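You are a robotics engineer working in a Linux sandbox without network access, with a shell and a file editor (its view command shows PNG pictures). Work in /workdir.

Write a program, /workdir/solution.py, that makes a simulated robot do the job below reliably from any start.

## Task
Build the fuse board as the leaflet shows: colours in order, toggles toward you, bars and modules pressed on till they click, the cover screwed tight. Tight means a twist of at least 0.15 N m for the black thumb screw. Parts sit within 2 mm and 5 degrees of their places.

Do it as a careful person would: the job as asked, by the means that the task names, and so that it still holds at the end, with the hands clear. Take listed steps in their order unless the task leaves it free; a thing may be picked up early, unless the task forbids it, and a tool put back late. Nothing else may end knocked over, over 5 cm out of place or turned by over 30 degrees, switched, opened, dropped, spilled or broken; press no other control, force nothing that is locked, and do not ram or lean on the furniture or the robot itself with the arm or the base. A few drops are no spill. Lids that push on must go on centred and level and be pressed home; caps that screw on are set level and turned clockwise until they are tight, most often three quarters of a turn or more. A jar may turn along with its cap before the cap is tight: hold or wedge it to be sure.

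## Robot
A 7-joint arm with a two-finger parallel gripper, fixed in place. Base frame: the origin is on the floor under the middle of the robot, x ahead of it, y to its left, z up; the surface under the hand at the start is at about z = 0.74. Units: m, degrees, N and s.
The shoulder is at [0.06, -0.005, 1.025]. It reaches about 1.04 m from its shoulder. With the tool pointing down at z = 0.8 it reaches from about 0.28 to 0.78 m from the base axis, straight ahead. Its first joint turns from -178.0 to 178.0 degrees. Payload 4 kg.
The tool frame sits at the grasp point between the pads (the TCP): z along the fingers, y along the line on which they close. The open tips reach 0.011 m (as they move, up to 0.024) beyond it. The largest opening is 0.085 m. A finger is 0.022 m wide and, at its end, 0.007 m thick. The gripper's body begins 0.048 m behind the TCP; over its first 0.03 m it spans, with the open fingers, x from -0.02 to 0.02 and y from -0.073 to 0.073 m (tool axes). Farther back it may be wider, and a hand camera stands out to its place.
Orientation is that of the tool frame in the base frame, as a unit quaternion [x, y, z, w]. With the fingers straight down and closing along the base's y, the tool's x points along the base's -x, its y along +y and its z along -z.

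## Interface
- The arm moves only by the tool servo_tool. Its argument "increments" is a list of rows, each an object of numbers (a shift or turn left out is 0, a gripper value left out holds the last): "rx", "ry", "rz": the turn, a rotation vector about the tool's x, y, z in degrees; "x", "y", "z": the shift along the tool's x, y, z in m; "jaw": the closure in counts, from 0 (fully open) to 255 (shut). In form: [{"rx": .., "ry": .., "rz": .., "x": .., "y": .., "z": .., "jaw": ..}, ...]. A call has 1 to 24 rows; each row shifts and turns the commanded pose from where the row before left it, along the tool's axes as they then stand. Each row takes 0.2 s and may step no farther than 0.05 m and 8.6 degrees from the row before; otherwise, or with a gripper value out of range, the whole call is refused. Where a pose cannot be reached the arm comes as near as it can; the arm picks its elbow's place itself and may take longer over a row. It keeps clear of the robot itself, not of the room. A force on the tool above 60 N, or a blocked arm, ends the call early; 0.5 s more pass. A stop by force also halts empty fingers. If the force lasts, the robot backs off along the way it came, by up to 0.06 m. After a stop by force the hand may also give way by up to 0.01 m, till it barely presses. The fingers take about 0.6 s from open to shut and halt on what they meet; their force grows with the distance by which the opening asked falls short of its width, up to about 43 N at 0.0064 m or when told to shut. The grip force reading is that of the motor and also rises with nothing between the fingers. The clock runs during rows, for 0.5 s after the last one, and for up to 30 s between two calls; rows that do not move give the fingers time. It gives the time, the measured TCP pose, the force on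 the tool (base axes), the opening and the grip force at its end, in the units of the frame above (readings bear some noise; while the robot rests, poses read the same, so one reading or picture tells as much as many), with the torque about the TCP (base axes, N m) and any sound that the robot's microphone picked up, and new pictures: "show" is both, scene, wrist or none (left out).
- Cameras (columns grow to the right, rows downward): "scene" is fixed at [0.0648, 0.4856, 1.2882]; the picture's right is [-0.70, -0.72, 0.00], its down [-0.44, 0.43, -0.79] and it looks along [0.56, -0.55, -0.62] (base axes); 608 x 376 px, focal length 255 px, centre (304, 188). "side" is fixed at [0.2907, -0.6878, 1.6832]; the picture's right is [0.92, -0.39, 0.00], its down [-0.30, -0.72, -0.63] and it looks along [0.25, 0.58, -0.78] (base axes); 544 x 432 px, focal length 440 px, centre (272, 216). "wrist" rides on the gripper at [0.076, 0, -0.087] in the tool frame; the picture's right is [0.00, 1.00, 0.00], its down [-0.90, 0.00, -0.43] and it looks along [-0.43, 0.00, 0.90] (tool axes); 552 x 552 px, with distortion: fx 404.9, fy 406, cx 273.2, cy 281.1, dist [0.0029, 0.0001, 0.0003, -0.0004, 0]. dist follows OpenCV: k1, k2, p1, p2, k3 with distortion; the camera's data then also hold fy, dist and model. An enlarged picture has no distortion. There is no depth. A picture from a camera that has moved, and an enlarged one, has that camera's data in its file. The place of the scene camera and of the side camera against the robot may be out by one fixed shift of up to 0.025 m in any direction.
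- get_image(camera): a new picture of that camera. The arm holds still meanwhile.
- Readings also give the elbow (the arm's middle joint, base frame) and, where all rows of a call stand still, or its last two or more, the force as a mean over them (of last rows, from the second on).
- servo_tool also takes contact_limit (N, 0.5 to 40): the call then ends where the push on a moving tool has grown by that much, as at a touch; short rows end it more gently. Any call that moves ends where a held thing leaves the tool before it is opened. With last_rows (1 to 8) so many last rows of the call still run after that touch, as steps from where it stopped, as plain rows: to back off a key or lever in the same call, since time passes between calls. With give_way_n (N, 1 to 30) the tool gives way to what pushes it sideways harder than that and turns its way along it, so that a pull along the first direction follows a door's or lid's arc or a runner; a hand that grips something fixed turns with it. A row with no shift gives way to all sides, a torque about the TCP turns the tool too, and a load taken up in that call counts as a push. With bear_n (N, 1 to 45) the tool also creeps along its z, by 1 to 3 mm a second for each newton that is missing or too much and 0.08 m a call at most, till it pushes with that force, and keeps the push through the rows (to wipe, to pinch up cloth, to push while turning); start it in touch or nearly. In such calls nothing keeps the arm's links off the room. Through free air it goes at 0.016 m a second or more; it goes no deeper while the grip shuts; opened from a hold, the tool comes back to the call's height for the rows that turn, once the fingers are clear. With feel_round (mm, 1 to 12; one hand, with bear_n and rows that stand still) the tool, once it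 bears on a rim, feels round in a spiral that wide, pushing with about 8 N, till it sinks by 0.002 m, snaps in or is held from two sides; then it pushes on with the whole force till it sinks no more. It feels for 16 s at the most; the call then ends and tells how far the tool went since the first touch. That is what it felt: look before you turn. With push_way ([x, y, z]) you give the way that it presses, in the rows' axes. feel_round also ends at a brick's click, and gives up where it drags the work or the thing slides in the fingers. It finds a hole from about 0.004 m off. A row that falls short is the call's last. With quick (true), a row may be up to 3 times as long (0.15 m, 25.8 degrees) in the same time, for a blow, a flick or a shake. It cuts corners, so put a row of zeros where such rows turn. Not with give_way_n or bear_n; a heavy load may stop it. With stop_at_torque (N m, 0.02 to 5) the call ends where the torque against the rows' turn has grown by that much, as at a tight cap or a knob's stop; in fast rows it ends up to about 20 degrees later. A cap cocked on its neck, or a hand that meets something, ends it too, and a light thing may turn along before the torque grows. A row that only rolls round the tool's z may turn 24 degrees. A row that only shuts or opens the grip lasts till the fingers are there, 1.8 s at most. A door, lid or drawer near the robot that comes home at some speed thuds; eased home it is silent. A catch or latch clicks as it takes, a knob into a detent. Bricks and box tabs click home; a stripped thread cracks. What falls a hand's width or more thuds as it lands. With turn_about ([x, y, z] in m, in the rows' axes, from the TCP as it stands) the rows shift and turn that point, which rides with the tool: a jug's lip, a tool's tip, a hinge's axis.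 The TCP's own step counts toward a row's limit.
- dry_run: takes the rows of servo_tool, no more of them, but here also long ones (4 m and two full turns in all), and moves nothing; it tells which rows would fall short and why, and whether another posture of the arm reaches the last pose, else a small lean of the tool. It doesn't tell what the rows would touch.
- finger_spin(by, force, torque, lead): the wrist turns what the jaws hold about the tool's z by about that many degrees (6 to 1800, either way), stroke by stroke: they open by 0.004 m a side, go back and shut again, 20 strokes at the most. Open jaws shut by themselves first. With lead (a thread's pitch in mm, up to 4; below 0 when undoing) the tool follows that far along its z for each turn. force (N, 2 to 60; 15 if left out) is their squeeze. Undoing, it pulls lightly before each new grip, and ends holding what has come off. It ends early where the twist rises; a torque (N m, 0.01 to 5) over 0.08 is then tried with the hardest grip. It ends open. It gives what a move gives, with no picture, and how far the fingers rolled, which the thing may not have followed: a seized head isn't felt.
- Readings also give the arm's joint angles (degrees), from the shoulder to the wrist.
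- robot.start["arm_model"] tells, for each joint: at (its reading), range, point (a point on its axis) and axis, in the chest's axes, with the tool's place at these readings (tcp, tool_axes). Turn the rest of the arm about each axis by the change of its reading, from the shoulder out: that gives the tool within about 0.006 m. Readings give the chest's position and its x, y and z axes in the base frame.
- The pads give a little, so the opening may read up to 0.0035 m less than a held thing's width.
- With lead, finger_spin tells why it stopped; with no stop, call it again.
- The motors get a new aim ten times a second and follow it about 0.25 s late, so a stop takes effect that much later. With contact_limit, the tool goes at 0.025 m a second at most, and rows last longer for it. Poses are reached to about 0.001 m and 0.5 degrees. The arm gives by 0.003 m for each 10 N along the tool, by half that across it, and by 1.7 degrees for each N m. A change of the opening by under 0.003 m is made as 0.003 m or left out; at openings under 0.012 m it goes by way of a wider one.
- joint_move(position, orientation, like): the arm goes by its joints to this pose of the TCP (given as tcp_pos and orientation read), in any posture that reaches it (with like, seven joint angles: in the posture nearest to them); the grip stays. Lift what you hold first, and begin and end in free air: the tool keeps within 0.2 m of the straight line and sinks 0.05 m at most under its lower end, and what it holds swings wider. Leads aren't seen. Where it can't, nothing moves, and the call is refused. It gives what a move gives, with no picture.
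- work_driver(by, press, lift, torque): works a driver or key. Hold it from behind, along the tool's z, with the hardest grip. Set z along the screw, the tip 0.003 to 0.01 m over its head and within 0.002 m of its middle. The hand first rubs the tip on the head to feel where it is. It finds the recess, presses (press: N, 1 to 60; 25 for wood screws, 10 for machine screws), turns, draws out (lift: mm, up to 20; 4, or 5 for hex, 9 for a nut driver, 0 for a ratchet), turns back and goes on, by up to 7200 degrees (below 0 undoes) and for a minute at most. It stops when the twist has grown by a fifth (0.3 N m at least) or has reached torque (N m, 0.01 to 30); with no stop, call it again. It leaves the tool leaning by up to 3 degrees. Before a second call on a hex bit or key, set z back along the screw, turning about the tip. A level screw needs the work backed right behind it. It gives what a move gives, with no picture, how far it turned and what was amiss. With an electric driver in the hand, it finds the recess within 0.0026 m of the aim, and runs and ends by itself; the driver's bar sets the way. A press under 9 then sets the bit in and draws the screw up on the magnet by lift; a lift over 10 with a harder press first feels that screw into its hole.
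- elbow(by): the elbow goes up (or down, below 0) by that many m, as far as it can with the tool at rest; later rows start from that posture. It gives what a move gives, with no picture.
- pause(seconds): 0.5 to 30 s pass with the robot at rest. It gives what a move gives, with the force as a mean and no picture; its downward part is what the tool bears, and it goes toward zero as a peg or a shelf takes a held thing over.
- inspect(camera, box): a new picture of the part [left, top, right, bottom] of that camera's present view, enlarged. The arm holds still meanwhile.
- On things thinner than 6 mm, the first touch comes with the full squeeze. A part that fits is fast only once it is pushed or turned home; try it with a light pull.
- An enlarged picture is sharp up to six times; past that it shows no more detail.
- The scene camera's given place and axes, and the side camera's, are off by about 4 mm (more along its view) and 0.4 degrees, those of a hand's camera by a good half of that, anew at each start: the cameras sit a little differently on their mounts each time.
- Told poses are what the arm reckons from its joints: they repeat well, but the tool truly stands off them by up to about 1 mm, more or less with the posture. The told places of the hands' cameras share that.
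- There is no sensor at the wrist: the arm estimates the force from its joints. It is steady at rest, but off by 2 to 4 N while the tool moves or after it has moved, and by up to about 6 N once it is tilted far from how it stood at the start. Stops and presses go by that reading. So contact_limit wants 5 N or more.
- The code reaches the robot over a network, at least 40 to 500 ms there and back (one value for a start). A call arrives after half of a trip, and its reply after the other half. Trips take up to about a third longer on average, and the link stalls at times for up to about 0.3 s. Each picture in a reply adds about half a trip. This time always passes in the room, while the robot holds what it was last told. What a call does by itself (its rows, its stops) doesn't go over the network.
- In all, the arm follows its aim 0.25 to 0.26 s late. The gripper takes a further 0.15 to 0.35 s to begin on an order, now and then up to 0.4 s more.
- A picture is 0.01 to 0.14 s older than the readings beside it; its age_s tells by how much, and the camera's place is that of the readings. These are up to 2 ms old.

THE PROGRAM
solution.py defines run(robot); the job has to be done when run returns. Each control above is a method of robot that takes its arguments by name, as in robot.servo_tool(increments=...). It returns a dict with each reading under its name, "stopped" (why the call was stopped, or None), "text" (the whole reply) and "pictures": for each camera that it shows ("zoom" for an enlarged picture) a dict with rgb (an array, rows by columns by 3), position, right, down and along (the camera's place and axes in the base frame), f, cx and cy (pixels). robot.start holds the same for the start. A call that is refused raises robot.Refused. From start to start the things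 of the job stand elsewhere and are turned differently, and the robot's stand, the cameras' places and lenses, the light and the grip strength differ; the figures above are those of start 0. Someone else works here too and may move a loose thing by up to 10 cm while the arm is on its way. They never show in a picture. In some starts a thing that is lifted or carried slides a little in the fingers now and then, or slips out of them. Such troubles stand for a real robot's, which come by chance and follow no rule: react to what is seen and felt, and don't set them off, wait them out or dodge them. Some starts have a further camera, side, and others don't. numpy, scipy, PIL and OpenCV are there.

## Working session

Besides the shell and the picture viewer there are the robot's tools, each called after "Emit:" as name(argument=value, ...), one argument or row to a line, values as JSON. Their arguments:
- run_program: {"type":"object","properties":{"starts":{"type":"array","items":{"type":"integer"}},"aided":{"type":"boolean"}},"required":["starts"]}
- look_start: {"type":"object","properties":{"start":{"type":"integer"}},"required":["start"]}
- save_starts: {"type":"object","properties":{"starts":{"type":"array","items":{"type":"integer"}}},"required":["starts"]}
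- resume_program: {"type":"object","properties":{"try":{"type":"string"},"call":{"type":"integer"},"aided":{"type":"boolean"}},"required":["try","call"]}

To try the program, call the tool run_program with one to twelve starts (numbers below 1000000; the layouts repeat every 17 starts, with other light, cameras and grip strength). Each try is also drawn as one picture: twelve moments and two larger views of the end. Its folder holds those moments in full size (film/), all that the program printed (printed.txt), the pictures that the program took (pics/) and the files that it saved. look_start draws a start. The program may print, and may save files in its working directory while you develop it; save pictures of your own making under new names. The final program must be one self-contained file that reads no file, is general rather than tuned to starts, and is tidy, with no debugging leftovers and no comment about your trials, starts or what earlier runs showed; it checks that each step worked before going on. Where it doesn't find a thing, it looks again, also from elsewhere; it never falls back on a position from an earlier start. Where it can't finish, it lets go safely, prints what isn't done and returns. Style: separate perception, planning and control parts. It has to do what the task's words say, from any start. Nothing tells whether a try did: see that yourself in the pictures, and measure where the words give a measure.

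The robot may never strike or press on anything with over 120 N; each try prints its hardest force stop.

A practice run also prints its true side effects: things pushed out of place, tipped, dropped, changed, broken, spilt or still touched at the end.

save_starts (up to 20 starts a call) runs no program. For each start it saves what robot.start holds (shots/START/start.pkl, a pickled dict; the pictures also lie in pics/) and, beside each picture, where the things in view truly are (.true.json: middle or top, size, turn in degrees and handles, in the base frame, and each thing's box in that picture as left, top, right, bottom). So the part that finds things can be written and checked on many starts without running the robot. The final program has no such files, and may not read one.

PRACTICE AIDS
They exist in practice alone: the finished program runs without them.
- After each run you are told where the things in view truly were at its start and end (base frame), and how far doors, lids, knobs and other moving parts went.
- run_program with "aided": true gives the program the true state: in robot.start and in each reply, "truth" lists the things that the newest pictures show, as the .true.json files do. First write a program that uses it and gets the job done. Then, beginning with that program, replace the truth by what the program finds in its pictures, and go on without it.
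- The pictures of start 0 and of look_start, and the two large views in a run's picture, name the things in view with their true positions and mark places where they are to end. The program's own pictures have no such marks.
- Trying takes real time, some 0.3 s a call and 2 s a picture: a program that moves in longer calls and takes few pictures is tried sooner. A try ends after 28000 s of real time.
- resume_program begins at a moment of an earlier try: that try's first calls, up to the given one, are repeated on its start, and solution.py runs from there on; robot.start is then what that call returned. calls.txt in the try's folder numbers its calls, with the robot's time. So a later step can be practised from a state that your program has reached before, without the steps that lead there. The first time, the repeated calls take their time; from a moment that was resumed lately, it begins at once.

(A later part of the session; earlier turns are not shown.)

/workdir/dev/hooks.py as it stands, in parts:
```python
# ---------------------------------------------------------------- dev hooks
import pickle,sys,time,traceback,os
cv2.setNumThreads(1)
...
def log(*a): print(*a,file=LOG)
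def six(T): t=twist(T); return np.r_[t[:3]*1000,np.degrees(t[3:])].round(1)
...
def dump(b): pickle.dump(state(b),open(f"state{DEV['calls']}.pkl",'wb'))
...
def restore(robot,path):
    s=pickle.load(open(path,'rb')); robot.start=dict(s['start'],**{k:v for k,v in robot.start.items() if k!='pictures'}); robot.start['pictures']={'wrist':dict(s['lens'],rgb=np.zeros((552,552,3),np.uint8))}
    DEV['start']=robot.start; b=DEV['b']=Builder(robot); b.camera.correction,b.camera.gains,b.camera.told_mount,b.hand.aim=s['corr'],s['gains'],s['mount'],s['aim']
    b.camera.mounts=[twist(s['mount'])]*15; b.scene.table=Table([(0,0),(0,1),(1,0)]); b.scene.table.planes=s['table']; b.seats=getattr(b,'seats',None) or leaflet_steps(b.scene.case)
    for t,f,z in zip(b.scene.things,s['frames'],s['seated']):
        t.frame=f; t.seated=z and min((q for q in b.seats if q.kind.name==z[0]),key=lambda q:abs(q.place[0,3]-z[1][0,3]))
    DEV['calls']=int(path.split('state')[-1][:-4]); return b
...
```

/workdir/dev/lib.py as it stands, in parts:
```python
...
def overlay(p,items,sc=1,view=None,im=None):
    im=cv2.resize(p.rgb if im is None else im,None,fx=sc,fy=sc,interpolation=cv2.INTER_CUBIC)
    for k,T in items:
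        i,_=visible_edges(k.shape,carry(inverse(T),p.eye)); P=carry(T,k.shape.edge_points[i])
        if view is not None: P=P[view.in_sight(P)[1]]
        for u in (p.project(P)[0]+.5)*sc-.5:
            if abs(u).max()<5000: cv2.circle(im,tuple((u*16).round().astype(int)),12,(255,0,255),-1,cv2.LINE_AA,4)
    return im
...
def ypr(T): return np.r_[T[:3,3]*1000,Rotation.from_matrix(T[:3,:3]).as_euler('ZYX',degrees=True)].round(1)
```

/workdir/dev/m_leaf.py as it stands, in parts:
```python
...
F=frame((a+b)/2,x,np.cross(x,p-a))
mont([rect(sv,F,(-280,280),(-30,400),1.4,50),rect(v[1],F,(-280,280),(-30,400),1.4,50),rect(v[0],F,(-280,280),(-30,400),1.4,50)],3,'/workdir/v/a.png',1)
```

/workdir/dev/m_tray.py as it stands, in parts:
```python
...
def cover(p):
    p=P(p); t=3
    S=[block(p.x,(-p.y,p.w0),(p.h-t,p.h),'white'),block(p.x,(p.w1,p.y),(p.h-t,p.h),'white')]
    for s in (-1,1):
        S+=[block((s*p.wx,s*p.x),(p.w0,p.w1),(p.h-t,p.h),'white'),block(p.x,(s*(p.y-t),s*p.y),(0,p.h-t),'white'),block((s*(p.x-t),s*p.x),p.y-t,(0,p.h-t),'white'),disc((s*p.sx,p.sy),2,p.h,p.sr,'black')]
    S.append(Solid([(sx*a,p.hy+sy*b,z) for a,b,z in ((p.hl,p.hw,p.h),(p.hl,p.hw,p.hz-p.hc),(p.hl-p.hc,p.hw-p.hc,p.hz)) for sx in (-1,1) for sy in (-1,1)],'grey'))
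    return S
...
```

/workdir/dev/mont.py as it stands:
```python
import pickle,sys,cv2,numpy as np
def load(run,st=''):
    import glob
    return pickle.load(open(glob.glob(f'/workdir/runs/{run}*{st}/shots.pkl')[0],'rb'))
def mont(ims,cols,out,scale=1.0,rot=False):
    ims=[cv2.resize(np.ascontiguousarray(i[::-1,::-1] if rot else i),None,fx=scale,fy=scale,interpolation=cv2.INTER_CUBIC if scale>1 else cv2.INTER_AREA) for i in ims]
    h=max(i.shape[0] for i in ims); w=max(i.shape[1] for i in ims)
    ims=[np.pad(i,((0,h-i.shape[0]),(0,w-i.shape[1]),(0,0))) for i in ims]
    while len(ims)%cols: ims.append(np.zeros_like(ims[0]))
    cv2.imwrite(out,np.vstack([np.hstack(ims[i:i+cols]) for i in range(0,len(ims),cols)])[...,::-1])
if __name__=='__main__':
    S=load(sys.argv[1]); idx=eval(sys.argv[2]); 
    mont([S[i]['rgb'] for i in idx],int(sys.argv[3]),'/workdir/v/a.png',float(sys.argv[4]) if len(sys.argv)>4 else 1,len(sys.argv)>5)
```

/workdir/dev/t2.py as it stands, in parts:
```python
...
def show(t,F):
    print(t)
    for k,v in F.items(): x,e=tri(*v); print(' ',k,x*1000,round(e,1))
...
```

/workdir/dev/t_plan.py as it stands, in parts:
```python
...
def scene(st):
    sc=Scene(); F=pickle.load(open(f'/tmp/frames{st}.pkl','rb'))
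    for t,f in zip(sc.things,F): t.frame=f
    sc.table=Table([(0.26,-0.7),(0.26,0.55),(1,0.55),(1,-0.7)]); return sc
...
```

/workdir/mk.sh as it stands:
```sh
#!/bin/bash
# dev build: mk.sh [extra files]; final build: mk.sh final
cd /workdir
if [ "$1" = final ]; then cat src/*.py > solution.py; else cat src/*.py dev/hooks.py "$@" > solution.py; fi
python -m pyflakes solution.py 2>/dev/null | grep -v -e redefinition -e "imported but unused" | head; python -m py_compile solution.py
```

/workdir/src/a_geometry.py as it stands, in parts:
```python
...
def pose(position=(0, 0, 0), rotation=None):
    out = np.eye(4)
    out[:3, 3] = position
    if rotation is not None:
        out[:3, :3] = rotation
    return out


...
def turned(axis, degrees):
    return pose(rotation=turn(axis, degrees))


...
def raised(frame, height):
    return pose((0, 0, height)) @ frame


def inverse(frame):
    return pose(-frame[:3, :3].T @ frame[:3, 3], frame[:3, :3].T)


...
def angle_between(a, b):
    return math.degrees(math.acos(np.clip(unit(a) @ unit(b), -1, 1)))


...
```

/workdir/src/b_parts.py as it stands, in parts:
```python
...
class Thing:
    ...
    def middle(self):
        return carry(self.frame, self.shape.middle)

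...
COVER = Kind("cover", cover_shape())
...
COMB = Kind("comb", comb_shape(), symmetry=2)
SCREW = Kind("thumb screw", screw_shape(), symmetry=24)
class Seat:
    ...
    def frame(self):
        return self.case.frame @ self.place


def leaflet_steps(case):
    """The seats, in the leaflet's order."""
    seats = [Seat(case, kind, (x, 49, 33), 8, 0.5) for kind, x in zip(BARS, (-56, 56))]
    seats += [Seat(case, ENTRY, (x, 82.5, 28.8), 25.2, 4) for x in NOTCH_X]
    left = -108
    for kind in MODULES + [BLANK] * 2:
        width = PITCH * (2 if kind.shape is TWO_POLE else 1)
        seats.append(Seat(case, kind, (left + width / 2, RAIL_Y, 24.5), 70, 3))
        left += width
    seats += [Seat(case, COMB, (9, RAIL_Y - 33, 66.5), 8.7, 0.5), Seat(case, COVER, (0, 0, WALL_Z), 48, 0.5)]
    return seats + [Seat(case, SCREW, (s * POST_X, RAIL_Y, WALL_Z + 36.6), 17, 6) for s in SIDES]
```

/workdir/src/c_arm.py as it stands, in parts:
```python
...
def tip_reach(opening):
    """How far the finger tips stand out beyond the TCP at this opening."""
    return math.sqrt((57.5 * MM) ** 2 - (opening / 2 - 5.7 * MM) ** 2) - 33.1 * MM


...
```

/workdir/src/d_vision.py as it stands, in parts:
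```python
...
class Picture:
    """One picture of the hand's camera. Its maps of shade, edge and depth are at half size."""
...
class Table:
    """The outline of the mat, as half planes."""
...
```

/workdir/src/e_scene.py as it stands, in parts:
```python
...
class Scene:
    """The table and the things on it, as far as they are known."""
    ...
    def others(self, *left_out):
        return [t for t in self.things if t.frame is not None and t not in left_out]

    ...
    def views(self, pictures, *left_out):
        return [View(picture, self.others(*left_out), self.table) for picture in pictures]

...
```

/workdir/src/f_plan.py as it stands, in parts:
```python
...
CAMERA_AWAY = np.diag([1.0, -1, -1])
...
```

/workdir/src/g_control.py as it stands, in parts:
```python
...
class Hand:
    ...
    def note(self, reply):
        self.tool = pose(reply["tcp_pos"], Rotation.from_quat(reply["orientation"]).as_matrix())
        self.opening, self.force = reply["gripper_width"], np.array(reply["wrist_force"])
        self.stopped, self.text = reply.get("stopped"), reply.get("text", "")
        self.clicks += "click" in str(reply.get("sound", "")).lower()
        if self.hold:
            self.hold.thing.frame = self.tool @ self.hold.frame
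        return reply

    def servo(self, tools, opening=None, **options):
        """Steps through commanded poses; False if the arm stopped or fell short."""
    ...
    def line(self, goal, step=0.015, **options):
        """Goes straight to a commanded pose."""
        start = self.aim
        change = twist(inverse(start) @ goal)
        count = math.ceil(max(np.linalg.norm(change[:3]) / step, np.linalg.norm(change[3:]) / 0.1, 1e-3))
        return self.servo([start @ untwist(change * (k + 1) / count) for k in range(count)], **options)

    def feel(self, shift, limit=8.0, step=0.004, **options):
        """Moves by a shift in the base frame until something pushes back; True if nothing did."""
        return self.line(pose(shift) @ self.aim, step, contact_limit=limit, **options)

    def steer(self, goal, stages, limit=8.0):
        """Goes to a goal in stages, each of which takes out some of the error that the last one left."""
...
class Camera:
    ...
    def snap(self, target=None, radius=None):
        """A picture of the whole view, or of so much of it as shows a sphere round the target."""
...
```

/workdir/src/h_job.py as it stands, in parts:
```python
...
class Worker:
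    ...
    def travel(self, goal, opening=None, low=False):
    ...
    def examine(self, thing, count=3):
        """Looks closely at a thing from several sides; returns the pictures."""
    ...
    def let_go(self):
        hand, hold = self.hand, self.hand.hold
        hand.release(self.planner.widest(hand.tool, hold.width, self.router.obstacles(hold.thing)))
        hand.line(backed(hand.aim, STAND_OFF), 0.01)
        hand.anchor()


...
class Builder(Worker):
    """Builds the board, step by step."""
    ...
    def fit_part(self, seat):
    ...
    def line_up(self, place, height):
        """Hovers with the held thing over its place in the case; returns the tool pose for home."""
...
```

View /workdir/start0/pics/000_side.png

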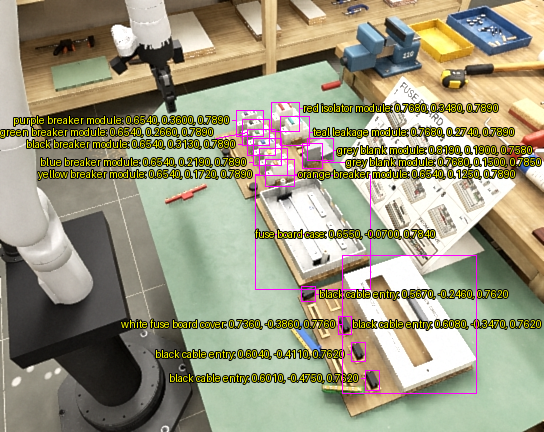

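```bash
cd /workdir; cp /tmp/frames*.pkl dev/ 2>/dev/null; mkdir -p dev/frames; mv dev/frames*.pkl dev/frames/; cat > dev/t_list.py <<'E'
exec(open('/workdir/dev/lib.py').read())
for st in range(17,34):
    sc=Scene(); F=pickle.load(open(f'/workdir/dev/frames/frames{st}.pkl','rb'))
    for t,f in zip(sc.things,F): t.frame=f
    s=f'{st%17}: case{ypr(sc.case.frame)[[0,1,3]].round().astype(int)} cov{ypr(sc.cover.frame)[[0,1,3]].round().astype(int)} '
    for t in sc.parts:
        if t.frame is None: s+=f' {t.kind.name}:NONE'; continue
        tl=angle_between(t.frame[:3,2],Z)
        if tl>8 or t.kind in (SCREW,COMB): s+=f' {t.kind.name.split()[0][:3]}{t.kind.name.split()[-1][:2]}({t.middle[0]*1000:.0f},{t.middle[1]*1000:.0f},z{t.middle[2]*1000-740:.0f},t{tl:.0f})'
    print(s)
E
python dev/t_list.py
```

```text
0: case[655 -71 -90] cov[ 736 -386  -93]  comco(393,178,z5,t91) bluba(520,-339,z9,t104) greba(537,-470,z25,t17) blabl(819,189,z18,t90) thusc(547,274,z26,t1) thusc(569,109,z26,t4)
1: case[ 674 -137   -8] cov[ 734 -433  -90]  comco(433,255,z5,t93) greba(473,-497,z7,t90) blabl(779,39,z18,t90) thusc(503,55,z16,t8) thusc(553,109,z21,t89)
2: case[561 -17  -4] cov[ 684 -334  -90]  comco(403,354,z5,t92) redis(783,429,z23,t102) greba(430,-297,z7,t90) blabl(767,150,z17,t90) thusc(440,135,z19,t2) thusc(499,442,z15,t6)
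3: case[ 594 -133  -10] cov[ 685 -437  -90]  comco(476,190,z6,t67) greba(461,-466,z7,t94) blabl(760,46,z17,t78) blabl(766,128,z18,t90) thusc(472,289,z16,t4) thusc(412,79,z16,t2)
4: case[521 -40  -3] cov[ 690 -388  -90]  comco(447,310,z10,t91) redis(794,348,z24,t93) greba(411,-422,z6,t93) blabl(703,105,z18,t89) blabl(768,217,z18,t89) thusc(448,119,z15,t2) thusc(510,164,z24,t5)
5: case[556  30 -90] cov[ 635 -284  -90]  comco(434,276,z4,t74) greba(420,-321,z11,t92) blabl(715,321,z18,t91) caben(483,-131,z11,t62) thusc(431,433,z17,t1) thusc(393,231,z30,t169)
6: case[ 586 -113    6] cov[ 734 -383  -90]  comco(499,271,z10,t93) bluba(539,-270,z17,t88) blabl(808,83,z15,t93) thusc(550,122,z25,t1) thusc(490,165,z16,t5)
7: case[566 -25  13] cov[ 734 -334  -90]  comco(561,326,z24,t0) redis(803,429,z23,t97) greba(457,-251,z5,t94) blabl(799,140,z18,t91) thusc(527,311,z16,t6) thusc(477,184,z16,t1)
8: case[605 -20 -90] cov[ 684 -333  -90]  comco(519,348,z25,t0) greba(474,-455,z14,t95) blabl(713,148,z18,t90) blabl(769,254,z18,t91) thusc(465,372,z16,t3) thusc(429,179,z18,t2)
9: case[620  19  -1] cov[ 696 -333  -88]  comco(519,348,z24,t0) redis(785,399,z24,t102) bluba(561,-155,z11,t95) greba(492,-473,z7,t90) blabl(757,166,z18,t89) thusc(480,176,z16,t7) thusc(455,367,z16,t2)
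10: case[ 497 -123  167] cov[ 634 -432  -90]  comco(320,151,z5,t89) redis(744,349,z22,t100) greba(383,-556,z7,t127) blabl(717,71,z17,t89) caben(485,-597,z13,t23) thusc(394,38,z17,t5) thusc(455,318,z24,t5)
11: case[ 634  -71 -158] cov[ 734 -383  -90]  comco(426,155,z5,t92) redis(839,347,z23,t101) bluba(547,-265,z16,t93) greba(481,-362,z7,t93) blabl(820,143,z18,t90) thusc(559,103,z25,t3) thusc(548,355,z25,t4)
12: case[ 610 -144   -5] cov[ 684 -433  -90]  comco(374,169,z5,t87) greba(454,-560,z13,t102) blabl(776,165,z17,t92) thusc(487,61,z16,t20) thusc(528,267,z25,t8)
13: case[ 524  -11 -180] cov[ 684 -333  -90]  comco(404,342,z4,t94) teamo(788,253,z25,t92) greba(429,-267,z7,t93) blabl(698,142,z17,t86) thusc(467,244,z9,t61) thusc(474,145,z16,t2)
14: case[ 515 -161  -90] cov[ 635 -486  -91]  comco(398,269,z5,t89) bluba(417,-401,z7,t90) greba(420,-502,z7,t95) blabl(735,83,z15,t88) blabl(684,292,z39,t11) thusc(386,-26,z14,t6) thusc(482,296,z15,t6)
15: case[ 473  -27 -180] cov[ 640 -337  -92]  comco(396,206,z4,t93) bluba(489,-272,z20,t174) greba(407,-328,z6,t88) blabl(707,150,z18,t90) caben(529,-502,z8,t88) caben(519,-302,z22,t111) caben(492,-178,z18,t25) thusc(416,294,z16,t5) thusc(359,129,z15,t14)
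16: case[586 -28 179] cov[ 734 -383  -90]  comco(453,308,z4,t90) greba(485,-511,z7,t96) blabl(817,204,z18,t90) thusc(521,106,z17,t1) thusc(481,202,z16,t5)
```

```bash
cd /workdir; sed -i 's/self.clicks += "click" in str(reply.get("sound", "")).lower()/self.clicks += "snap" in str(reply.get("heard", ""))/' src/g_control.py
sed -i 's/(left + width \/ 2, RAIL_Y, 24.5), 70, 3)/(left + width \/ 2, RAIL_Y, 24.5), 70, 6)/' src/b_parts.py
cat > dev/x2.py <<'E'
def insert(self, seat, place):
    hand = self.hand
    tool = self.line_up(place, seat.depth + 0.012)
    hand.line(raised(tool, seat.depth + 0.008), 0.004)
    hand.steer(raised(tool, seat.depth + 0.001), 2)
    hand.feel(-(seat.depth + 0.006) * Z, 7, 0.002)
    for force in {COMB:(8,14,22,30,40),COVER:(6,12,20),SCREW:(5,)}.get(seat.kind,(28,)):
        hand.servo([hand.aim] * 8, bear_n=force, push_way=(-hand.tool[2, :3]).tolist())
    hand.servo([hand.aim] * 6, bear_n=2, push_way=(-hand.tool[2, :3]).tolist())
    self.let_go()
Builder.insert=insert
def main(robot):
    b=restore(robot,'/workdir/runs/013_start25/state201.pkl')
    for s in b.seats[10:19]: b.fit_part(s)
    dump(b)
E
./mk.sh dev/x2.py
```

```text
(no output)
```

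Emit:
resume_program(
  try="013_start25",
  call=201,
)

```text
start 25: the program ran to its end; ended at 1037 s after 314 calls; force stops 0; side effects: none; picture: runs/014_start25/film.png
truly, at the start (base frame, m): fuse board case middle [0.605, -0.02, 0.784], turned -90.0 degrees; black cable entry middle [0.554, -0.237, 0.762], turned -90.0 degrees; black cable entry middle [0.554, -0.301, 0.762], turned -90.0 degrees; black cable entry middle [0.554, -0.365, 0.762], turned -90.0 degrees; black cable entry middle [0.554, -0.429, 0.762], turned -90.0 degrees; white fuse board cover middle [0.684, -0.333, 0.776], turned -90.0 degrees; red isolator module middle [0.718, 0.398, 0.789], turned -90.0 degrees; teal leakage module middle [0.718, 0.324, 0.789], turned -90.0 degrees; black breaker module middle [0.604, 0.363, 0.789], turned -90.0 degrees; yellow breaker module middle [0.604, 0.222, 0.789], turned -90.0 degrees; blue breaker module middle [0.604, 0.269, 0.789], turned -90.0 degrees; orange breaker module middle [0.604, 0.175, 0.789], turned -90.0 degrees; purple breaker module middle [0.604, 0.41, 0.789], turned -90.0 degrees; green breaker module middle [0.604, 0.316, 0.789], turned -90.0 degrees; grey blank module middle [0.712, 0.148, 0.758], turned -90.0 degrees; grey blank module middle [0.768, 0.255, 0.758], turned 4.0 degrees
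truly, at the end (base frame, m): fuse board case middle [0.54, -0.021, 0.784], turned -90.0 degrees; black cable entry middle [0.554, -0.237, 0.762], turned -90.0 degrees; black cable entry middle [0.554, -0.301, 0.762], turned -90.0 degrees; black cable entry middle [0.554, -0.365, 0.762], turned -90.0 degrees; black cable entry middle [0.554, -0.429, 0.762], turned -90.0 degrees; white fuse board cover middle [0.541, -0.022, 0.821], turned -90.0 degrees; red isolator module middle [0.519, 0.069, 0.804], turned -90.0 degrees; teal leakage module middle [0.519, 0.033, 0.804], turned -90.0 degrees; black breaker module middle [0.519, 0.006, 0.804], turned -90.0 degrees; yellow breaker module middle [0.519, -0.012, 0.804], turned -90.0 degrees; blue breaker module middle [0.519, -0.03, 0.804], turned -90.0 degrees; orange breaker module middle [0.519, -0.048, 0.803], turned -90.0 degrees; purple breaker module middle [0.519, -0.066, 0.804], turned -90.0 degrees; green breaker module middle [0.519, -0.084, 0.804], turned -90.0 degrees; grey blank module middle [0.518, -0.103, 0.799], turned 90.0 degrees; grey blank module middle [0.518, -0.12, 0.799], turned -90.0 degrees
solution.py:2113: UserWarning: Gimbal lock detected. Setting third angle to zero since it is not possible to uniquely determine all angles.
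  if before: before(self,*a,**k)
```

```bash
cd /workdir; grep -n -E "==|pick|put_down|hold|line_up|bear_n|stopped|SETB|heard" runs/014_start25/log.txt | sed -n '/orange/,$p' | sed -e "s/stopped in row \([0-9]*\): the force on the tool changed by as much.*/STOP\1/" | cut -c1-190 | tail -90
```

```text
29:== orange breaker 27 call 229 t 453.8 cpu 3 pics 6
34: pick orange breaker [  5.2   0.   66.4   0.    0.  180. ] w45 c0.5 open61 lean0
42: hold 244 [ 0.6 -0.2  0.3 -0.1 -0.  -0. ] sup0.71 agr0.68 spread[0.34, 0.21, 0.35]
44: hold 246 [ 0.1  0.  -0.   0.  -0.1 -0. ] sup0.67 agr0.68 spread[0.34, 0.21, 0.34]
45: line_up [-0.2 -0.2 -0.2  0.  -0.   0. ] lean0
50:   #251 502s servo15 {'contact_limit': 7} [518.5 -53.2 836.8] e9.8/0.3 rel[ 0.5 -0.   4.8] F [-0.9, 0.2, -1.8] M [-0.12, -0.13, 0.21] w44.7  STOP14
51:   #252 504s servo8 {'bear_n': 28} [518.5 -53.3 831.5] e5.3/0.3 rel[ 0.6 -0.  -0.5] F [-5.5, 1.3, 26.3] M [0.13, 0.14, 0.23] w44.7   {'heard': 'snap'}
52:   #253 506s servo6 {'bear_n': 2} [518.4 -53.  831.6] e0.3/0.4 rel[ 0.3 -0.1 -0.4] F [2.0, -0.2, 3.3] M [0.08, 0.21, 0.17] w44.7   
55:== purple breaker 45 call 255 t 508.9 cpu 5 pics 12
62: pick purple breaker [  5.2   0.   66.4 180.    0.  180. ] w45 c0.5 open61 lean0
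69: hold 271 [ 0.1  0.1  0.3 -0.1  0.  -0.3] sup0.74 agr0.55 spread[0.32, 0.21, 0.34]
72: hold 274 [ 0.   0.  -0.  -0.1 -0.  -0.1] sup0.68 agr0.71 spread[0.33, 0.21, 0.34]
73: line_up [ 0.2  0.7 -0.2  0.1 -0.  -0. ] lean1
78:   #279 557s servo14 {'contact_limit': 7} [518.9 -72.3 835. ] e8.8/0.4 rel[ 0.2 -0.4  3.7] F [0.4, -1.8, -3.2] M [0.03, -0.06, 0.1] w44.7  STOP13
79:   #280 559s servo8 {'bear_n': 28} [518.7 -72.2 830.5] e4.5/0.2 rel[ 0.1 -0.6 -0.8] F [-6.0, -2.5, 26.0] M [0.17, 0.5, 0.27] w44.7   {'heard': 'snap'}
80:   #281 561s servo6 {'bear_n': 2} [518.8 -72.  830.7] e0.3/0.2 rel[-0.1 -0.5 -0.6] F [0.6, -4.1, 0.7] M [0.03, -0.3, 0.25] w44.7   
83:== green breaker 63 call 283 t 564.1 cpu 7 pics 18
89: pick green breaker [  5.2   0.   66.4   0.    0.  180. ] w45 c0.5 open61 lean0
97: hold 299 [ 0.4 -0.   0.4 -0.1 -0.1  0.1] sup0.71 agr0.70 spread[0.34, 0.21, 0.34]
100: hold 302 [ 0.1  0.  -0.1  0.1 -0.   0. ] sup0.65 agr0.67 spread[0.34, 0.21, 0.35]
101: line_up [-0.2 -0.1 -0.1  0.  -0.1 -0.1] lean0
106:   #307 613s servo14 {'contact_limit': 7} [518.6 -88.4 836.2] e8.0/0.2 rel[ 0.2 -0.   4.9] F [0.3, -1.0, -1.1] M [-0.14, 0.07, 0.2] w44.7  STOP12
107:   #308 616s servo8 {'bear_n': 28} [518.7 -88.9 830.9] e5.3/0.6 rel[ 0.7  0.1 -0.4] F [-6.0, -1.2, 25.4] M [-0.09, 0.21, 0.33] w44.7   {'heard': 'snap'}
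108:   #309 617s servo6 {'bear_n': 2} [518.6 -88.5 831. ] e0.4/0.3 rel[ 0.3 -0.  -0.3] F [0.6, -1.9, 2.3] M [-0.23, 0.26, 0.13] w44.7   
111:== blank 81 call 311 t 620.3 cpu 9 pics 24
116: pick blank [-16.9   0.   29.8 180.   45.  180. ] w54 c1.0 open59 lean45
124: hold 326 [-0.   0.3 -0.1  0.5  0.  -0.5] sup0.77 agr0.68 spread[0.31, 0.21, 0.33]
125: put_down [ 320. -200.  740.   40.    0.    0.] lean45
130:   #331 666s servo11 {'contact_limit': 6} [ 307.6 -211.2  770.1] e3.3/0.1  F [-0.6, -2.6, 0.5] M [0.14, -0.07, 0.57] w54.0  STOP11
137: pick blank [  5.2   0.   66.4 180.    0.  180. ] w45 c0.4 open61 lean0
145: hold 348 [ 1.2  0.   0.1 -0.2 -0.3  0.1] sup0.65 agr0.75 spread[0.33, 0.21, 0.34]
148: hold 351 [ 0.  -0.  -0.1  0.   0.1  0.1] sup0.63 agr0.75 spread[0.33, 0.21, 0.34]
149: line_up [ 0.4  0.6  0.   0.  -0.  -0.1] lean0
154:   #356 721s servo14 {'contact_limit': 7} [ 518.1 -109.7  836.5] e9.9/0.1 rel[ 0.5 -1.2  4.9] F [-1.0, -3.0, -0.1] M [0.43, -0.07, 0.07] w44.7  STOP12
155:   #357 723s servo8 {'bear_n': 28} [ 518.6 -109.8  830.5] e6.0/0.2 rel[ 0.6 -0.7 -1.1] F [-9.0, -1.1, 27.3] M [0.36, 0.33, 0.16] w44.7   {'heard': 'snap'}
156:   #358 725s servo6 {'bear_n': 2} [ 518.4 -109.7  830.7] e0.3/0.1 rel[ 0.5 -0.9 -0.9] F [-2.2, -1.7, 1.4] M [0.19, -0.19, 0.16] w44.7   
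159:== blank 99 call 360 t 727.5 cpu 15 pics 35
167: pick blank [-16.4  -4.5  38.  105.    0.   90. ] w64 c0.8 open80 lean15
174: hold 377 [-0.1 -0.1  0.2 -0.3 -0.1 -0. ] sup0.73 agr0.71 spread[0.31, 0.21, 0.32]
175: put_down [ 287.1 -188.   748.8  -20.    90.     0. ] lean15
179:   #381 772s servo10 {'contact_limit': 6} [ 322.2 -207.3  765.7] e3.8/0.1  F [-0.1, -1.8, 0.1] M [0.17, -0.02, 0.08] w63.9  STOP10
186: pick blank [-16.2   0.   40.4   0.  -45.  180. ] w54 c0.8 open70 lean45
194: hold 398 [-0.8 -0.   0.4 -0.3  0.6  0.4] sup0.79 agr0.72 spread[0.32, 0.23, 0.33]
195: put_down [ 320. -320.  740.   40.    0.    0.] lean44
199:   #402 817s servo10 {'contact_limit': 6} [ 307.9 -330.3  781.6] e2.7/0.3  F [0.0, -2.8, 1.5] M [0.16, 0.12, 0.63] w54.0  STOP10
206: pick blank [ -7.8   0.   66.4   0.    0.  180. ] w45 c0.6 open61 lean0
214: hold 419 [-0.9  0.1  0.4 -0.2  0.  -0. ] sup0.66 agr0.75 spread[0.32, 0.21, 0.34]
216: hold 421 [ 0.  -0.  -0.   0.   0.1 -0. ] sup0.62 agr0.74 spread[0.33, 0.21, 0.34]
217: line_up [-0.2 -0.6 -0.  -0.   0.  -0.1] lean0
222:   #426 867s servo15 {'contact_limit': 7} [ 518.6 -127.1  837.2] e9.8/0.2 rel[-0.1 -0.8  4.8] F [0.1, -2.7, 1.3] M [0.36, 0.0, 0.17] w44.7  STOP15
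223:   #427 869s servo8 {'bear_n': 28} [ 518.8 -127.3  831.7] e5.5/0.0 rel[ 0.1 -0.6 -0.7] F [-7.1, -2.3, 27.9] M [0.37, 0.31, 0.13] w44.7   {'heard': 'snap'}
224:   #428 871s servo6 {'bear_n': 2} [ 518.5 -127.2  831.9] e0.4/0.0 rel[-0.  -0.9 -0.5] F [0.4, -2.5, 1.0] M [0.23, 0.05, 0.13] w44.7   
227:== comb 9 call 430 t 873.7 cpu 22 pics 51
233: pick comb [  0.    5.2  33.1 -90.    0.  180. ] w30 c1.1 open46 lean1
240: hold 445 [ 0.5  0.   0.4 -0.1 -0.5  0. ] sup0.56 agr0.69 spread[0.35, 0.25, 0.36]
243: hold 448 [ 0.2 -0.  -0.2 -0.  -0.2 -0.1] sup0.57 agr0.68 spread[0.37, 0.26, 0.39]
244: line_up [ 0.   0.1 -0.3 -0.   0.  -0.1] lean1
248:   #452 914s servo8 {'contact_limit': 7} [480.8 -30.3 841.8] e6.0/0.2 rel[-0.1  0.9  0.8] F [-1.2, -0.7, -0.3] M [0.01, -0.05, -0.02] w30.0  STOP8
249:   #453 916s servo8 {'bear_n': 8} [480.9 -30.4 841.7] e0.2/0.1 rel[-0.   1.   0.7] F [-3.3, -0.4, 7.9] M [-0.04, 0.0, 0.02] w30.0   
250:   #454 918s servo8 {'bear_n': 14} [480.9 -30.4 841.6] e0.1/0.0 rel[-0.   1.   0.6] F [-5.0, -0.2, 13.7] M [-0.03, -0.02, 0.0] w30.0   
251:   #455 920s servo8 {'bear_n': 22} [480.3 -30.7 840.6] e1.2/0.3 rel[ 0.3  0.4 -0.4] F [-7.7, -1.8, 22.2] M [0.07, 0.03, 0.08] w30.0   {'heard': 'snap'}
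252:   #456 922s servo8 {'bear_n': 30} [480.9 -30.6 838.4] e2.3/0.2 rel[ 0.2  1.  -2.6] F [-9.8, -0.4, 29.8] M [0.14, 0.11, 0.17] w30.0   
253:   #457 925s servo8 {'bear_n': 40} [481.  -30.6 837.4] e1.0/0.1 rel[ 0.2  1.2 -3.6] F [-10.8, -0.8, 40.8] M [0.26, 0.11, 0.18] w30.0   
254:   #458 926s servo6 {'bear_n': 2} [481.1 -30.5 837.4] e0.1/0.2 rel[ 0.1  1.3 -3.6] F [2.2, -1.7, 1.2] M [0.22, -0.18, 0.2] w30.0   
257:== cover 0 call 460 t 929.0 cpu 24 pics 57
263: pick cover [-11.   25.   66.4   0.  -15.  180. ] w14 c0.6 open30 lean15
270: hold 475 [ 0.6 -0.2  0.7 -0.2 -0.  -0.1] sup0.82 agr0.57 spread[0.35, 0.21, 0.33]
273: hold 478 [ 0.   0.  -0.1 -0.  -0.  -0. ] sup0.76 agr0.57 spread[0.35, 0.21, 0.33]
274: line_up [-0.4  0.1 -0.2 -0.   0.  -0.2] lean15
279:   #483 973s servo4 {'contact_limit': 7} [566.   -9.9 862.1] e4.6/0.5 rel[0.8 0.1 0.2] F [1.3, -1.8, -3.0] M [0.29, 0.22, 0.07] w14.1  STOP4
280:   #484 975s servo8 {'bear_n': 6} [566.2 -10.  861.9] e0.3/0.2 rel[ 0.9  0.3 -0. ] F [1.1, -1.5, 4.7] M [0.31, 0.3, 0.03] w14.1   
281:   #485 977s servo8 {'bear_n': 12} [566.2 -10.  861.9] e0.0/0.0 rel[ 0.9  0.3 -0. ] F [-0.5, -2.1, 8.3] M [0.23, 0.02, 0.09] w14.1   
282:   #486 979s servo8 {'bear_n': 20} [566.2 -10.  861.8] e0.1/0.2 rel[ 0.9  0.3 -0.1] F [-2.8, -2.0, 15.6] M [0.31, 0.05, 0.14] w14.1   
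283:   #487 981s servo6 {'bear_n': 2} [566.1  -9.9 861.8] e0.1/0.2 rel[ 0.8  0.2 -0.1] F [1.2, -1.7, -2.5] M [-0.16, 0.06, 0.09] w14.1   
286:== thumb screw -123 call 489 t 983.4 cpu 26 pics 63
291: pick thumb screw [ -0.    0.   26.5 150.    0.  180. ] w25 c1.7 open41 lean1
299: hold 504 [-0.3  0.   1.1 -0.1 -1.5 -0. ] sup0.50 agr0.75 spread[0.35, 0.22, 0.41]
302: hold 507 [-2.2 -0.2 -1.2 -0.1  7.2  0. ] sup0.47 agr0.75 spread[0.38, 0.22, 0.47]
303: line_up [ 1.   0.9 -0.1 -0.  -0.  -0.1] lean6
307:   #511 1030s servo12 {'contact_limit': 7} [519.  104.5 867.7] e14.6/0.5 rel[-0.8 -0.8 10.2] F [0.6, 0.0, -0.6] M [0.04, 0.08, 0.08] w24.3  STOP6
308:   #512 1033s servo8 {'bear_n': 5} [519.1 104.7 867.7] e0.2/0.3 rel[-1.  -0.7 10.2] F [-2.4, 0.9, 3.0] M [0.14, 0.06, 0.0] w24.3   
309:   #513 1034s servo6 {'bear_n': 2} [519.1 104.7 867.7] e0.0/0.1 rel[-1.  -0.7 10.2] F [-2.7, -0.1, 1.8] M [0.11, 0.06, 0.05] w24.3   
```

View /workdir/runs/014_start25/film.png

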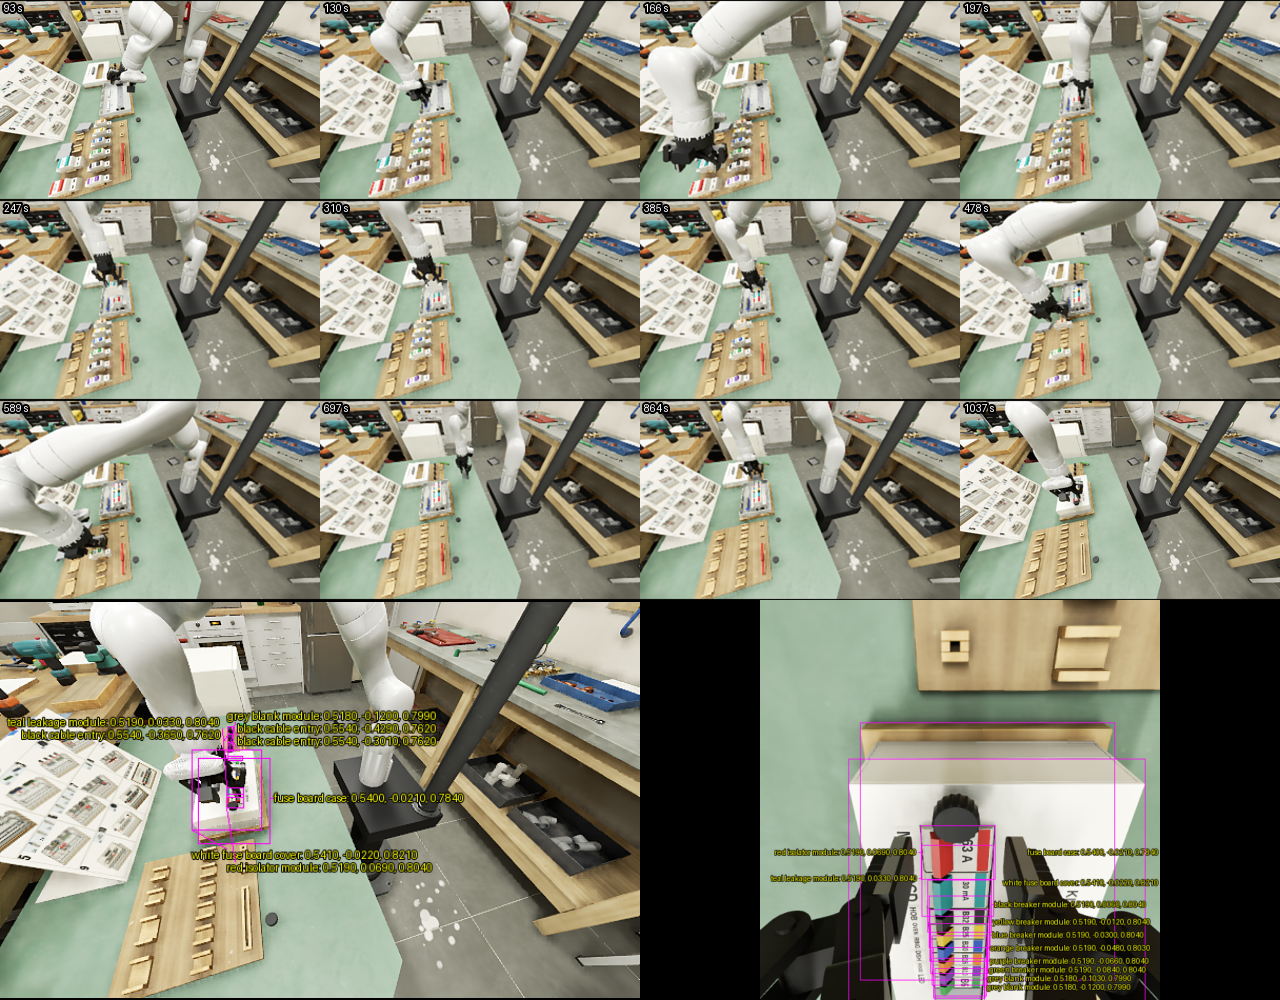

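```bash
cd /workdir; cat >> dev/lib.py <<'E'
def getp(run,n):
    d=pickle.load(open(glob.glob(f'/workdir/runs/{run}*/p/{n}.pkl')[0],'rb')); p=Picture(cv2.imdecode(d['png'],1),*d['args']); sc=Scene()
    for t,f in zip(sc.things,d['frames']): t.frame=f
    sc.table=Table([(0,0),(0,1),(1,0)]); sc.table.planes=d['table']; p.d=d; return p,sc
E
cat > dev/show.py <<'E'
exec(open('/workdir/dev/lib.py').read())
# show.py run n,n,n [cols] [scale] [o]
ims=[]
for n in sys.argv[2].split(','):
    p,sc=getp(sys.argv[1],n)
    im=overlay(p,[(t.kind,t.frame) for t in sc.others()],1,sc.views([p])[0]) if len(sys.argv)>5 else p.rgb.copy()
    cv2.putText(im,n,(5,25),0,0.8,(255,0,0),2); ims.append(im)
mont(ims,int(sys.argv[3]) if len(sys.argv)>3 else 3,'/workdir/v/a.png',float(sys.argv[4]) if len(sys.argv)>4 else 0.7)
E
sed -i 's/^import pickle,sys,time,traceback,os/import pickle,sys,time,traceback,os,warnings; warnings.simplefilter("ignore")/' dev/hooks.py
python dev/show.py 014 504,507,448,478 2 0.8 o; tail -22 runs/014_start25/log.txt | cut -c1-170
```

```text
 pick thumb screw [ -0.    0.   26.5 150.    0.  180. ] w25 c1.7 open41 lean1
   #496 1007s servo24  [426.4 181.  837.5] e0.9/0.6  F [-0.1, 1.2, -0.9] M [-0.28, -0.01, 0.2] w40.8 q[ 25  29  -3 113   6  37 -21]  
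   #497 1009s servo8  [429.1 179.7 819.9] e1.1/0.6  F [0.6, -1.4, 0.0] M [0.17, 0.08, 0.12] w40.8 q[ 24  32  -1 111  -1  37 -30]  
   #499 1010s servo2  [429.9 179.8 810.8] e1.3/0.3  F [0.6, -0.4, 0.6] M [0.04, 0.04, 0.11] w40.8 q[ 24  33  -1 112  -2  35 -31]  
   #500 1011s servo4 {'contact_limit': 8.0} [429.8 179.7 798.2] e0.4/0.3  F [0.9, -0.2, 0.2] M [-0.08, 0.2, 0.06] w40.8   
   #501 1013s servo4 {'contact_limit': 8.0} [429.4 180.2 785. ] e1.3/0.5  F [1.2, 0.7, -0.2] M [-0.14, 0.14, 0.12] w40.8   
   #502 1015s servo1  [429.4 180.2 785.2] e1.3/0.5  F [1.4, 0.5, -0.4] M [-0.12, 0.18, 0.11] w24.3 q[ 25  36   0 112  -2  32 -32]  
   #503 1016s servo4  [429.4 179.7 815. ] e0.9/0.5  F [1.6, 1.4, -1.1] M [-0.23, 0.19, -0.05] w24.3 q[ 25  33   0 111  -2  36 -32]  
 hold 504 [-0.3  0.   1.1 -0.1 -1.5 -0. ] sup0.50 agr0.75 spread[0.35, 0.22, 0.41]
   #505 1025s servo24  [518.9 101.8 896.2] e1.2/0.4  F [1.1, -1.6, -0.3] M [0.2, 0.14, 0.19] w24.3 q[ -4  33 -24  94  13  56  66]  
   #506 1026s servo3  [518.5 101.8 887. ] e1.0/0.5  F [1.0, -0.2, 0.6] M [-0.07, 0.18, 0.17] w24.3 q[ -4  34 -23  95  14  54  66]  
 hold 507 [-2.2 -0.2 -1.2 -0.1  7.2  0. ] sup0.47 agr0.75 spread[0.38, 0.22, 0.47]
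 line_up [ 1.   0.9 -0.1 -0.  -0.  -0.1] lean6
   #508 1027s servo2  [520.7 103.6 880.7] e2.0/0.5 rel[ 0.1  0.8 23.2] F [1.5, -0.5, -1.0] M [-0.08, 0.05, 0.07] w24.3 q[  3  35 -20  93  19  58  59]  
   #509 1028s servo2 {'contact_limit': 8.0} [520.5 103.8 876.9] e1.3/0.7 rel[-0.1  0.6 19.4] F [1.1, -0.2, -0.6] M [-0.04, 0.1, 0.07] w24.3   
   #510 1029s servo1 {'contact_limit': 8.0} [519.5 104.8 874.8] e1.8/0.2 rel[-1.1 -0.4 17.3] F [1.1, -0.4, -0.5] M [0.1, 0.26, 0.02] w24.3   
   #511 1030s servo12 {'contact_limit': 7} [519.  104.5 867.7] e14.6/0.5 rel[-0.8 -0.8 10.2] F [0.6, 0.0, -0.6] M [0.04, 0.08, 0.08] w24.3  stopped in row 6: the force on
   #512 1033s servo8 {'bear_n': 5} [519.1 104.7 867.7] e0.2/0.3 rel[-1.  -0.7 10.2] F [-2.4, 0.9, 3.0] M [0.14, 0.06, 0.0] w24.3   
   #513 1034s servo6 {'bear_n': 2} [519.1 104.7 867.7] e0.0/0.1 rel[-1.  -0.7 10.2] F [-2.7, -0.1, 1.8] M [0.11, 0.06, 0.05] w24.3   
   #514 1036s servo1  [519.1 104.7 867.7] e0.0/0.1 rel[-1.  -0.7 10.2] F [0.2, -0.9, -1.0] M [0.11, 0.1, 0.04] w40.5 q[  4  36 -19  94  20  55  58]  
   #515 1037s servo4  [520.5 107.5 901.7] e1.7/0.1 rel[-3.9  0.6 44.2] F [0.4, -1.8, -0.1] M [0.14, 0.21, -0.22] w40.5 q[  4  33 -20  92  19  60  59]  
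END calls 515 t 1037.4 cpu 33 pics 69 MB 292
```

View /workdir/v/a.png

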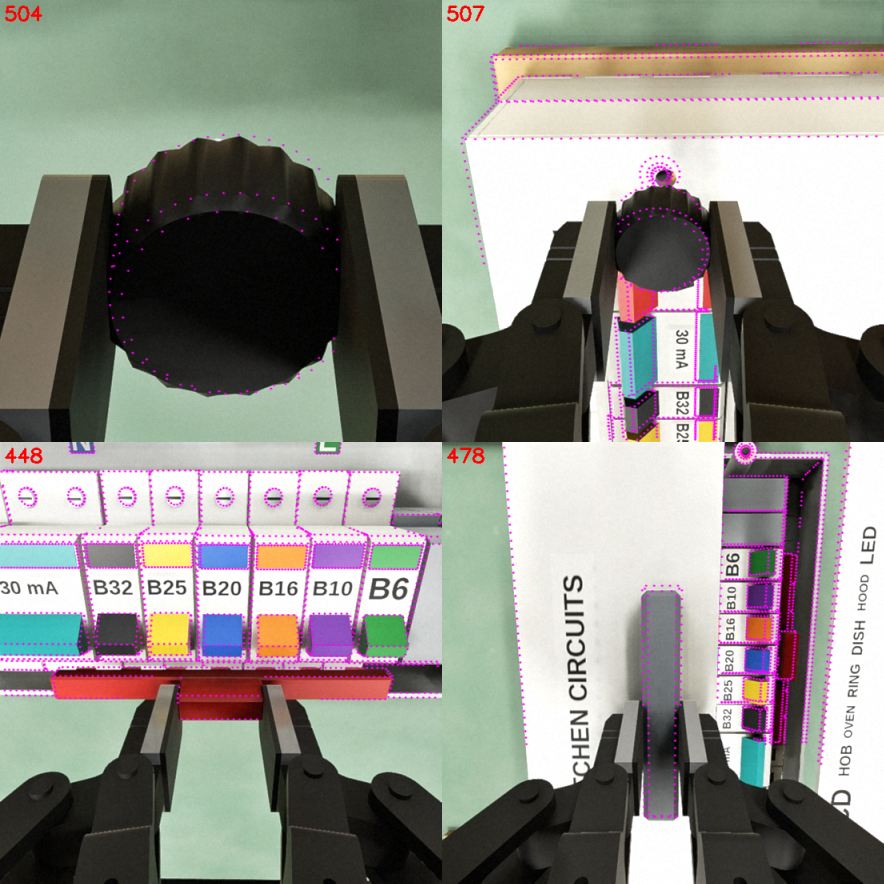

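```bash
cd /workdir; cat > dev/x3.py <<'E'
def main(robot):
    b=restore(robot,'/workdir/runs/014_start25/state515.pkl'); h=b.hand; seat=b.seats[18]
    th=next(t for t in b.scene.things if t.kind is SCREW and t.seated)
    b.examine(th,3); log('screw in seat',six(inverse(seat.frame)@th.frame))
    def touch():
        T=seat.frame@pose((0,0,0.0125+tip_reach(0)),CAMERA_AWAY)@turned(Z,0); DEV['ref']=T
        h.line(raised(h.aim,0.025)); b.travel(raised(T,0.02),0); h.feel(-0.025*Z,5,0.001); h.servo([h.aim]*5,bear_n=4); h.line(raised(h.aim,0.01))
    def spin(height,**k):
        T=seat.frame@pose((0,0,height+0.004+tip_reach(0.025)),CAMERA_AWAY); DEV['ref']=seat.frame@pose((0,0,0.004+tip_reach(0.025)),CAMERA_AWAY)
        b.travel(raised(T,0.02),0.034); h.steer(T,2)
        r=h.note(robot.finger_spin(**k)); h.aim=h.tool; log(r['text']); log(six(inverse(T)@h.tool)); b.camera.snap(th.middle,0.04)
    touch(); spin(0.0102,by=200,force=15,lead=0.8,torque=0.2); touch(); spin(0.0097,by=720,force=15,lead=0.8,torque=0.2); touch(); dump(b)
E
./mk.sh dev/x3.py
```

```text
(no output)
```

Emit:
resume_program(
  try="014_start25",
  call=314,
)

```text
start 25: the program ran to its end; ended at 632 s after 1 calls; force stops 0; side effects: none; picture: runs/015_start25/film.png
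truly, at the start (base frame, m): fuse board case middle [0.605, -0.02, 0.784], turned -90.0 degrees; black cable entry middle [0.554, -0.237, 0.762], turned -90.0 degrees; black cable entry middle [0.554, -0.301, 0.762], turned -90.0 degrees; black cable entry middle [0.554, -0.365, 0.762], turned -90.0 degrees; black cable entry middle [0.554, -0.429, 0.762], turned -90.0 degrees; white fuse board cover middle [0.684, -0.333, 0.776], turned -90.0 degrees; red isolator module middle [0.718, 0.398, 0.789], turned -90.0 degrees; teal leakage module middle [0.718, 0.324, 0.789], turned -90.0 degrees; black breaker module middle [0.604, 0.363, 0.789], turned -90.0 degrees; yellow breaker module middle [0.604, 0.222, 0.789], turned -90.0 degrees; blue breaker module middle [0.604, 0.269, 0.789], turned -90.0 degrees; orange breaker module middle [0.604, 0.175, 0.789], turned -90.0 degrees; purple breaker module middle [0.604, 0.41, 0.789], turned -90.0 degrees; green breaker module middle [0.604, 0.316, 0.789], turned -90.0 degrees; grey blank module middle [0.712, 0.148, 0.758], turned -90.0 degrees; grey blank module middle [0.768, 0.255, 0.758], turned 4.0 degrees
truly, at the end (base frame, m): fuse board case middle [0.54, -0.022, 0.784], turned -90.0 degrees; black cable entry middle [0.554, -0.237, 0.762], turned -90.0 degrees; black cable entry middle [0.554, -0.301, 0.762], turned -90.0 degrees; black cable entry middle [0.554, -0.365, 0.762], turned -90.0 degrees; black cable entry middle [0.554, -0.429, 0.762], turned -90.0 degrees; white fuse board cover middle [0.684, -0.333, 0.776], turned -90.0 degrees; red isolator module middle [0.519, 0.069, 0.804], turned -90.0 degrees; teal leakage module middle [0.518, 0.033, 0.804], turned -90.0 degrees; black breaker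 module middle [0.519, 0.005, 0.804], turned -90.0 degrees; yellow breaker module middle [0.519, -0.012, 0.804], turned -90.0 degrees; blue breaker module middle [0.519, -0.03, 0.804], turned -90.0 degrees; orange breaker module middle [0.519, -0.049, 0.804], turned -90.0 degrees; purple breaker module middle [0.519, -0.066, 0.804], turned -90.0 degrees; green breaker module middle [0.519, -0.085, 0.804], turned -90.0 degrees; grey blank module middle [0.711, 0.147, 0.757], turned -90.0 degrees; grey blank module middle [0.768, 0.255, 0.758], turned 0.0 degrees
 seat',six(inverse(seat.frame)@th.frame))
    ~~~~~~~~~^^^^^^
  File "solution.py", line 1941, in examine
    self.travel(tool, FULL_OPENING)
    ~~~~~~~~~~~^^^^^^^^^^^^^^^^^^^^
  File "solution.py", line 1899, in travel
    raise Setback("the arm fell short")
<run_path>.Setback: the arm fell short
```

```bash
cd /workdir; tail -2 runs/014_start25/calls.txt | cut -c1-150
```

```text
514 1036.0 s servo_tool
515 1037.4 s servo_tool
```

Emit:
resume_program(
  try="014_start25",
  call=515,
)

```text
start 25: the program ran to its end; ended at 1166 s after 32 calls; force stops 0; side effects: none; picture: runs/016_start25/film.png
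truly, at the start (base frame, m): fuse board case middle [0.605, -0.02, 0.784], turned -90.0 degrees; black cable entry middle [0.554, -0.237, 0.762], turned -90.0 degrees; black cable entry middle [0.554, -0.301, 0.762], turned -90.0 degrees; black cable entry middle [0.554, -0.365, 0.762], turned -90.0 degrees; black cable entry middle [0.554, -0.429, 0.762], turned -90.0 degrees; white fuse board cover middle [0.684, -0.333, 0.776], turned -90.0 degrees; red isolator module middle [0.718, 0.398, 0.789], turned -90.0 degrees; teal leakage module middle [0.718, 0.324, 0.789], turned -90.0 degrees; black breaker module middle [0.604, 0.363, 0.789], turned -90.0 degrees; yellow breaker module middle [0.604, 0.222, 0.789], turned -90.0 degrees; blue breaker module middle [0.604, 0.269, 0.789], turned -90.0 degrees; orange breaker module middle [0.604, 0.175, 0.789], turned -90.0 degrees; purple breaker module middle [0.604, 0.41, 0.789], turned -90.0 degrees; green breaker module middle [0.604, 0.316, 0.789], turned -90.0 degrees; grey blank module middle [0.712, 0.148, 0.758], turned -90.0 degrees; grey blank module middle [0.768, 0.255, 0.758], turned 4.0 degrees
truly, at the end (base frame, m): fuse board case middle [0.54, -0.021, 0.784], turned -90.0 degrees; black cable entry middle [0.554, -0.237, 0.762], turned -90.0 degrees; black cable entry middle [0.554, -0.301, 0.762], turned -90.0 degrees; black cable entry middle [0.554, -0.365, 0.762], turned -90.0 degrees; black cable entry middle [0.554, -0.429, 0.762], turned -90.0 degrees; white fuse board cover middle [0.541, -0.022, 0.821], turned -90.0 degrees; red isolator module middle [0.519, 0.069, 0.804], turned -90.0 degrees; teal leakage module middle [0.519, 0.033, 0.804], turned -90.0 degrees; black breaker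 module middle [0.519, 0.006, 0.804], turned -90.0 degrees; yellow breaker module middle [0.519, -0.012, 0.804], turned -90.0 degrees; blue breaker module middle [0.519, -0.03, 0.804], turned -90.0 degrees; orange breaker module middle [0.519, -0.048, 0.803], turned -90.0 degrees; purple breaker module middle [0.519, -0.066, 0.804], turned -90.0 degrees; green breaker module middle [0.519, -0.084, 0.804], turned -90.0 degrees; grey blank module middle [0.518, -0.103, 0.799], turned 90.0 degrees; grey blank module middle [0.518, -0.12, 0.799], turned -90.0 degrees
```

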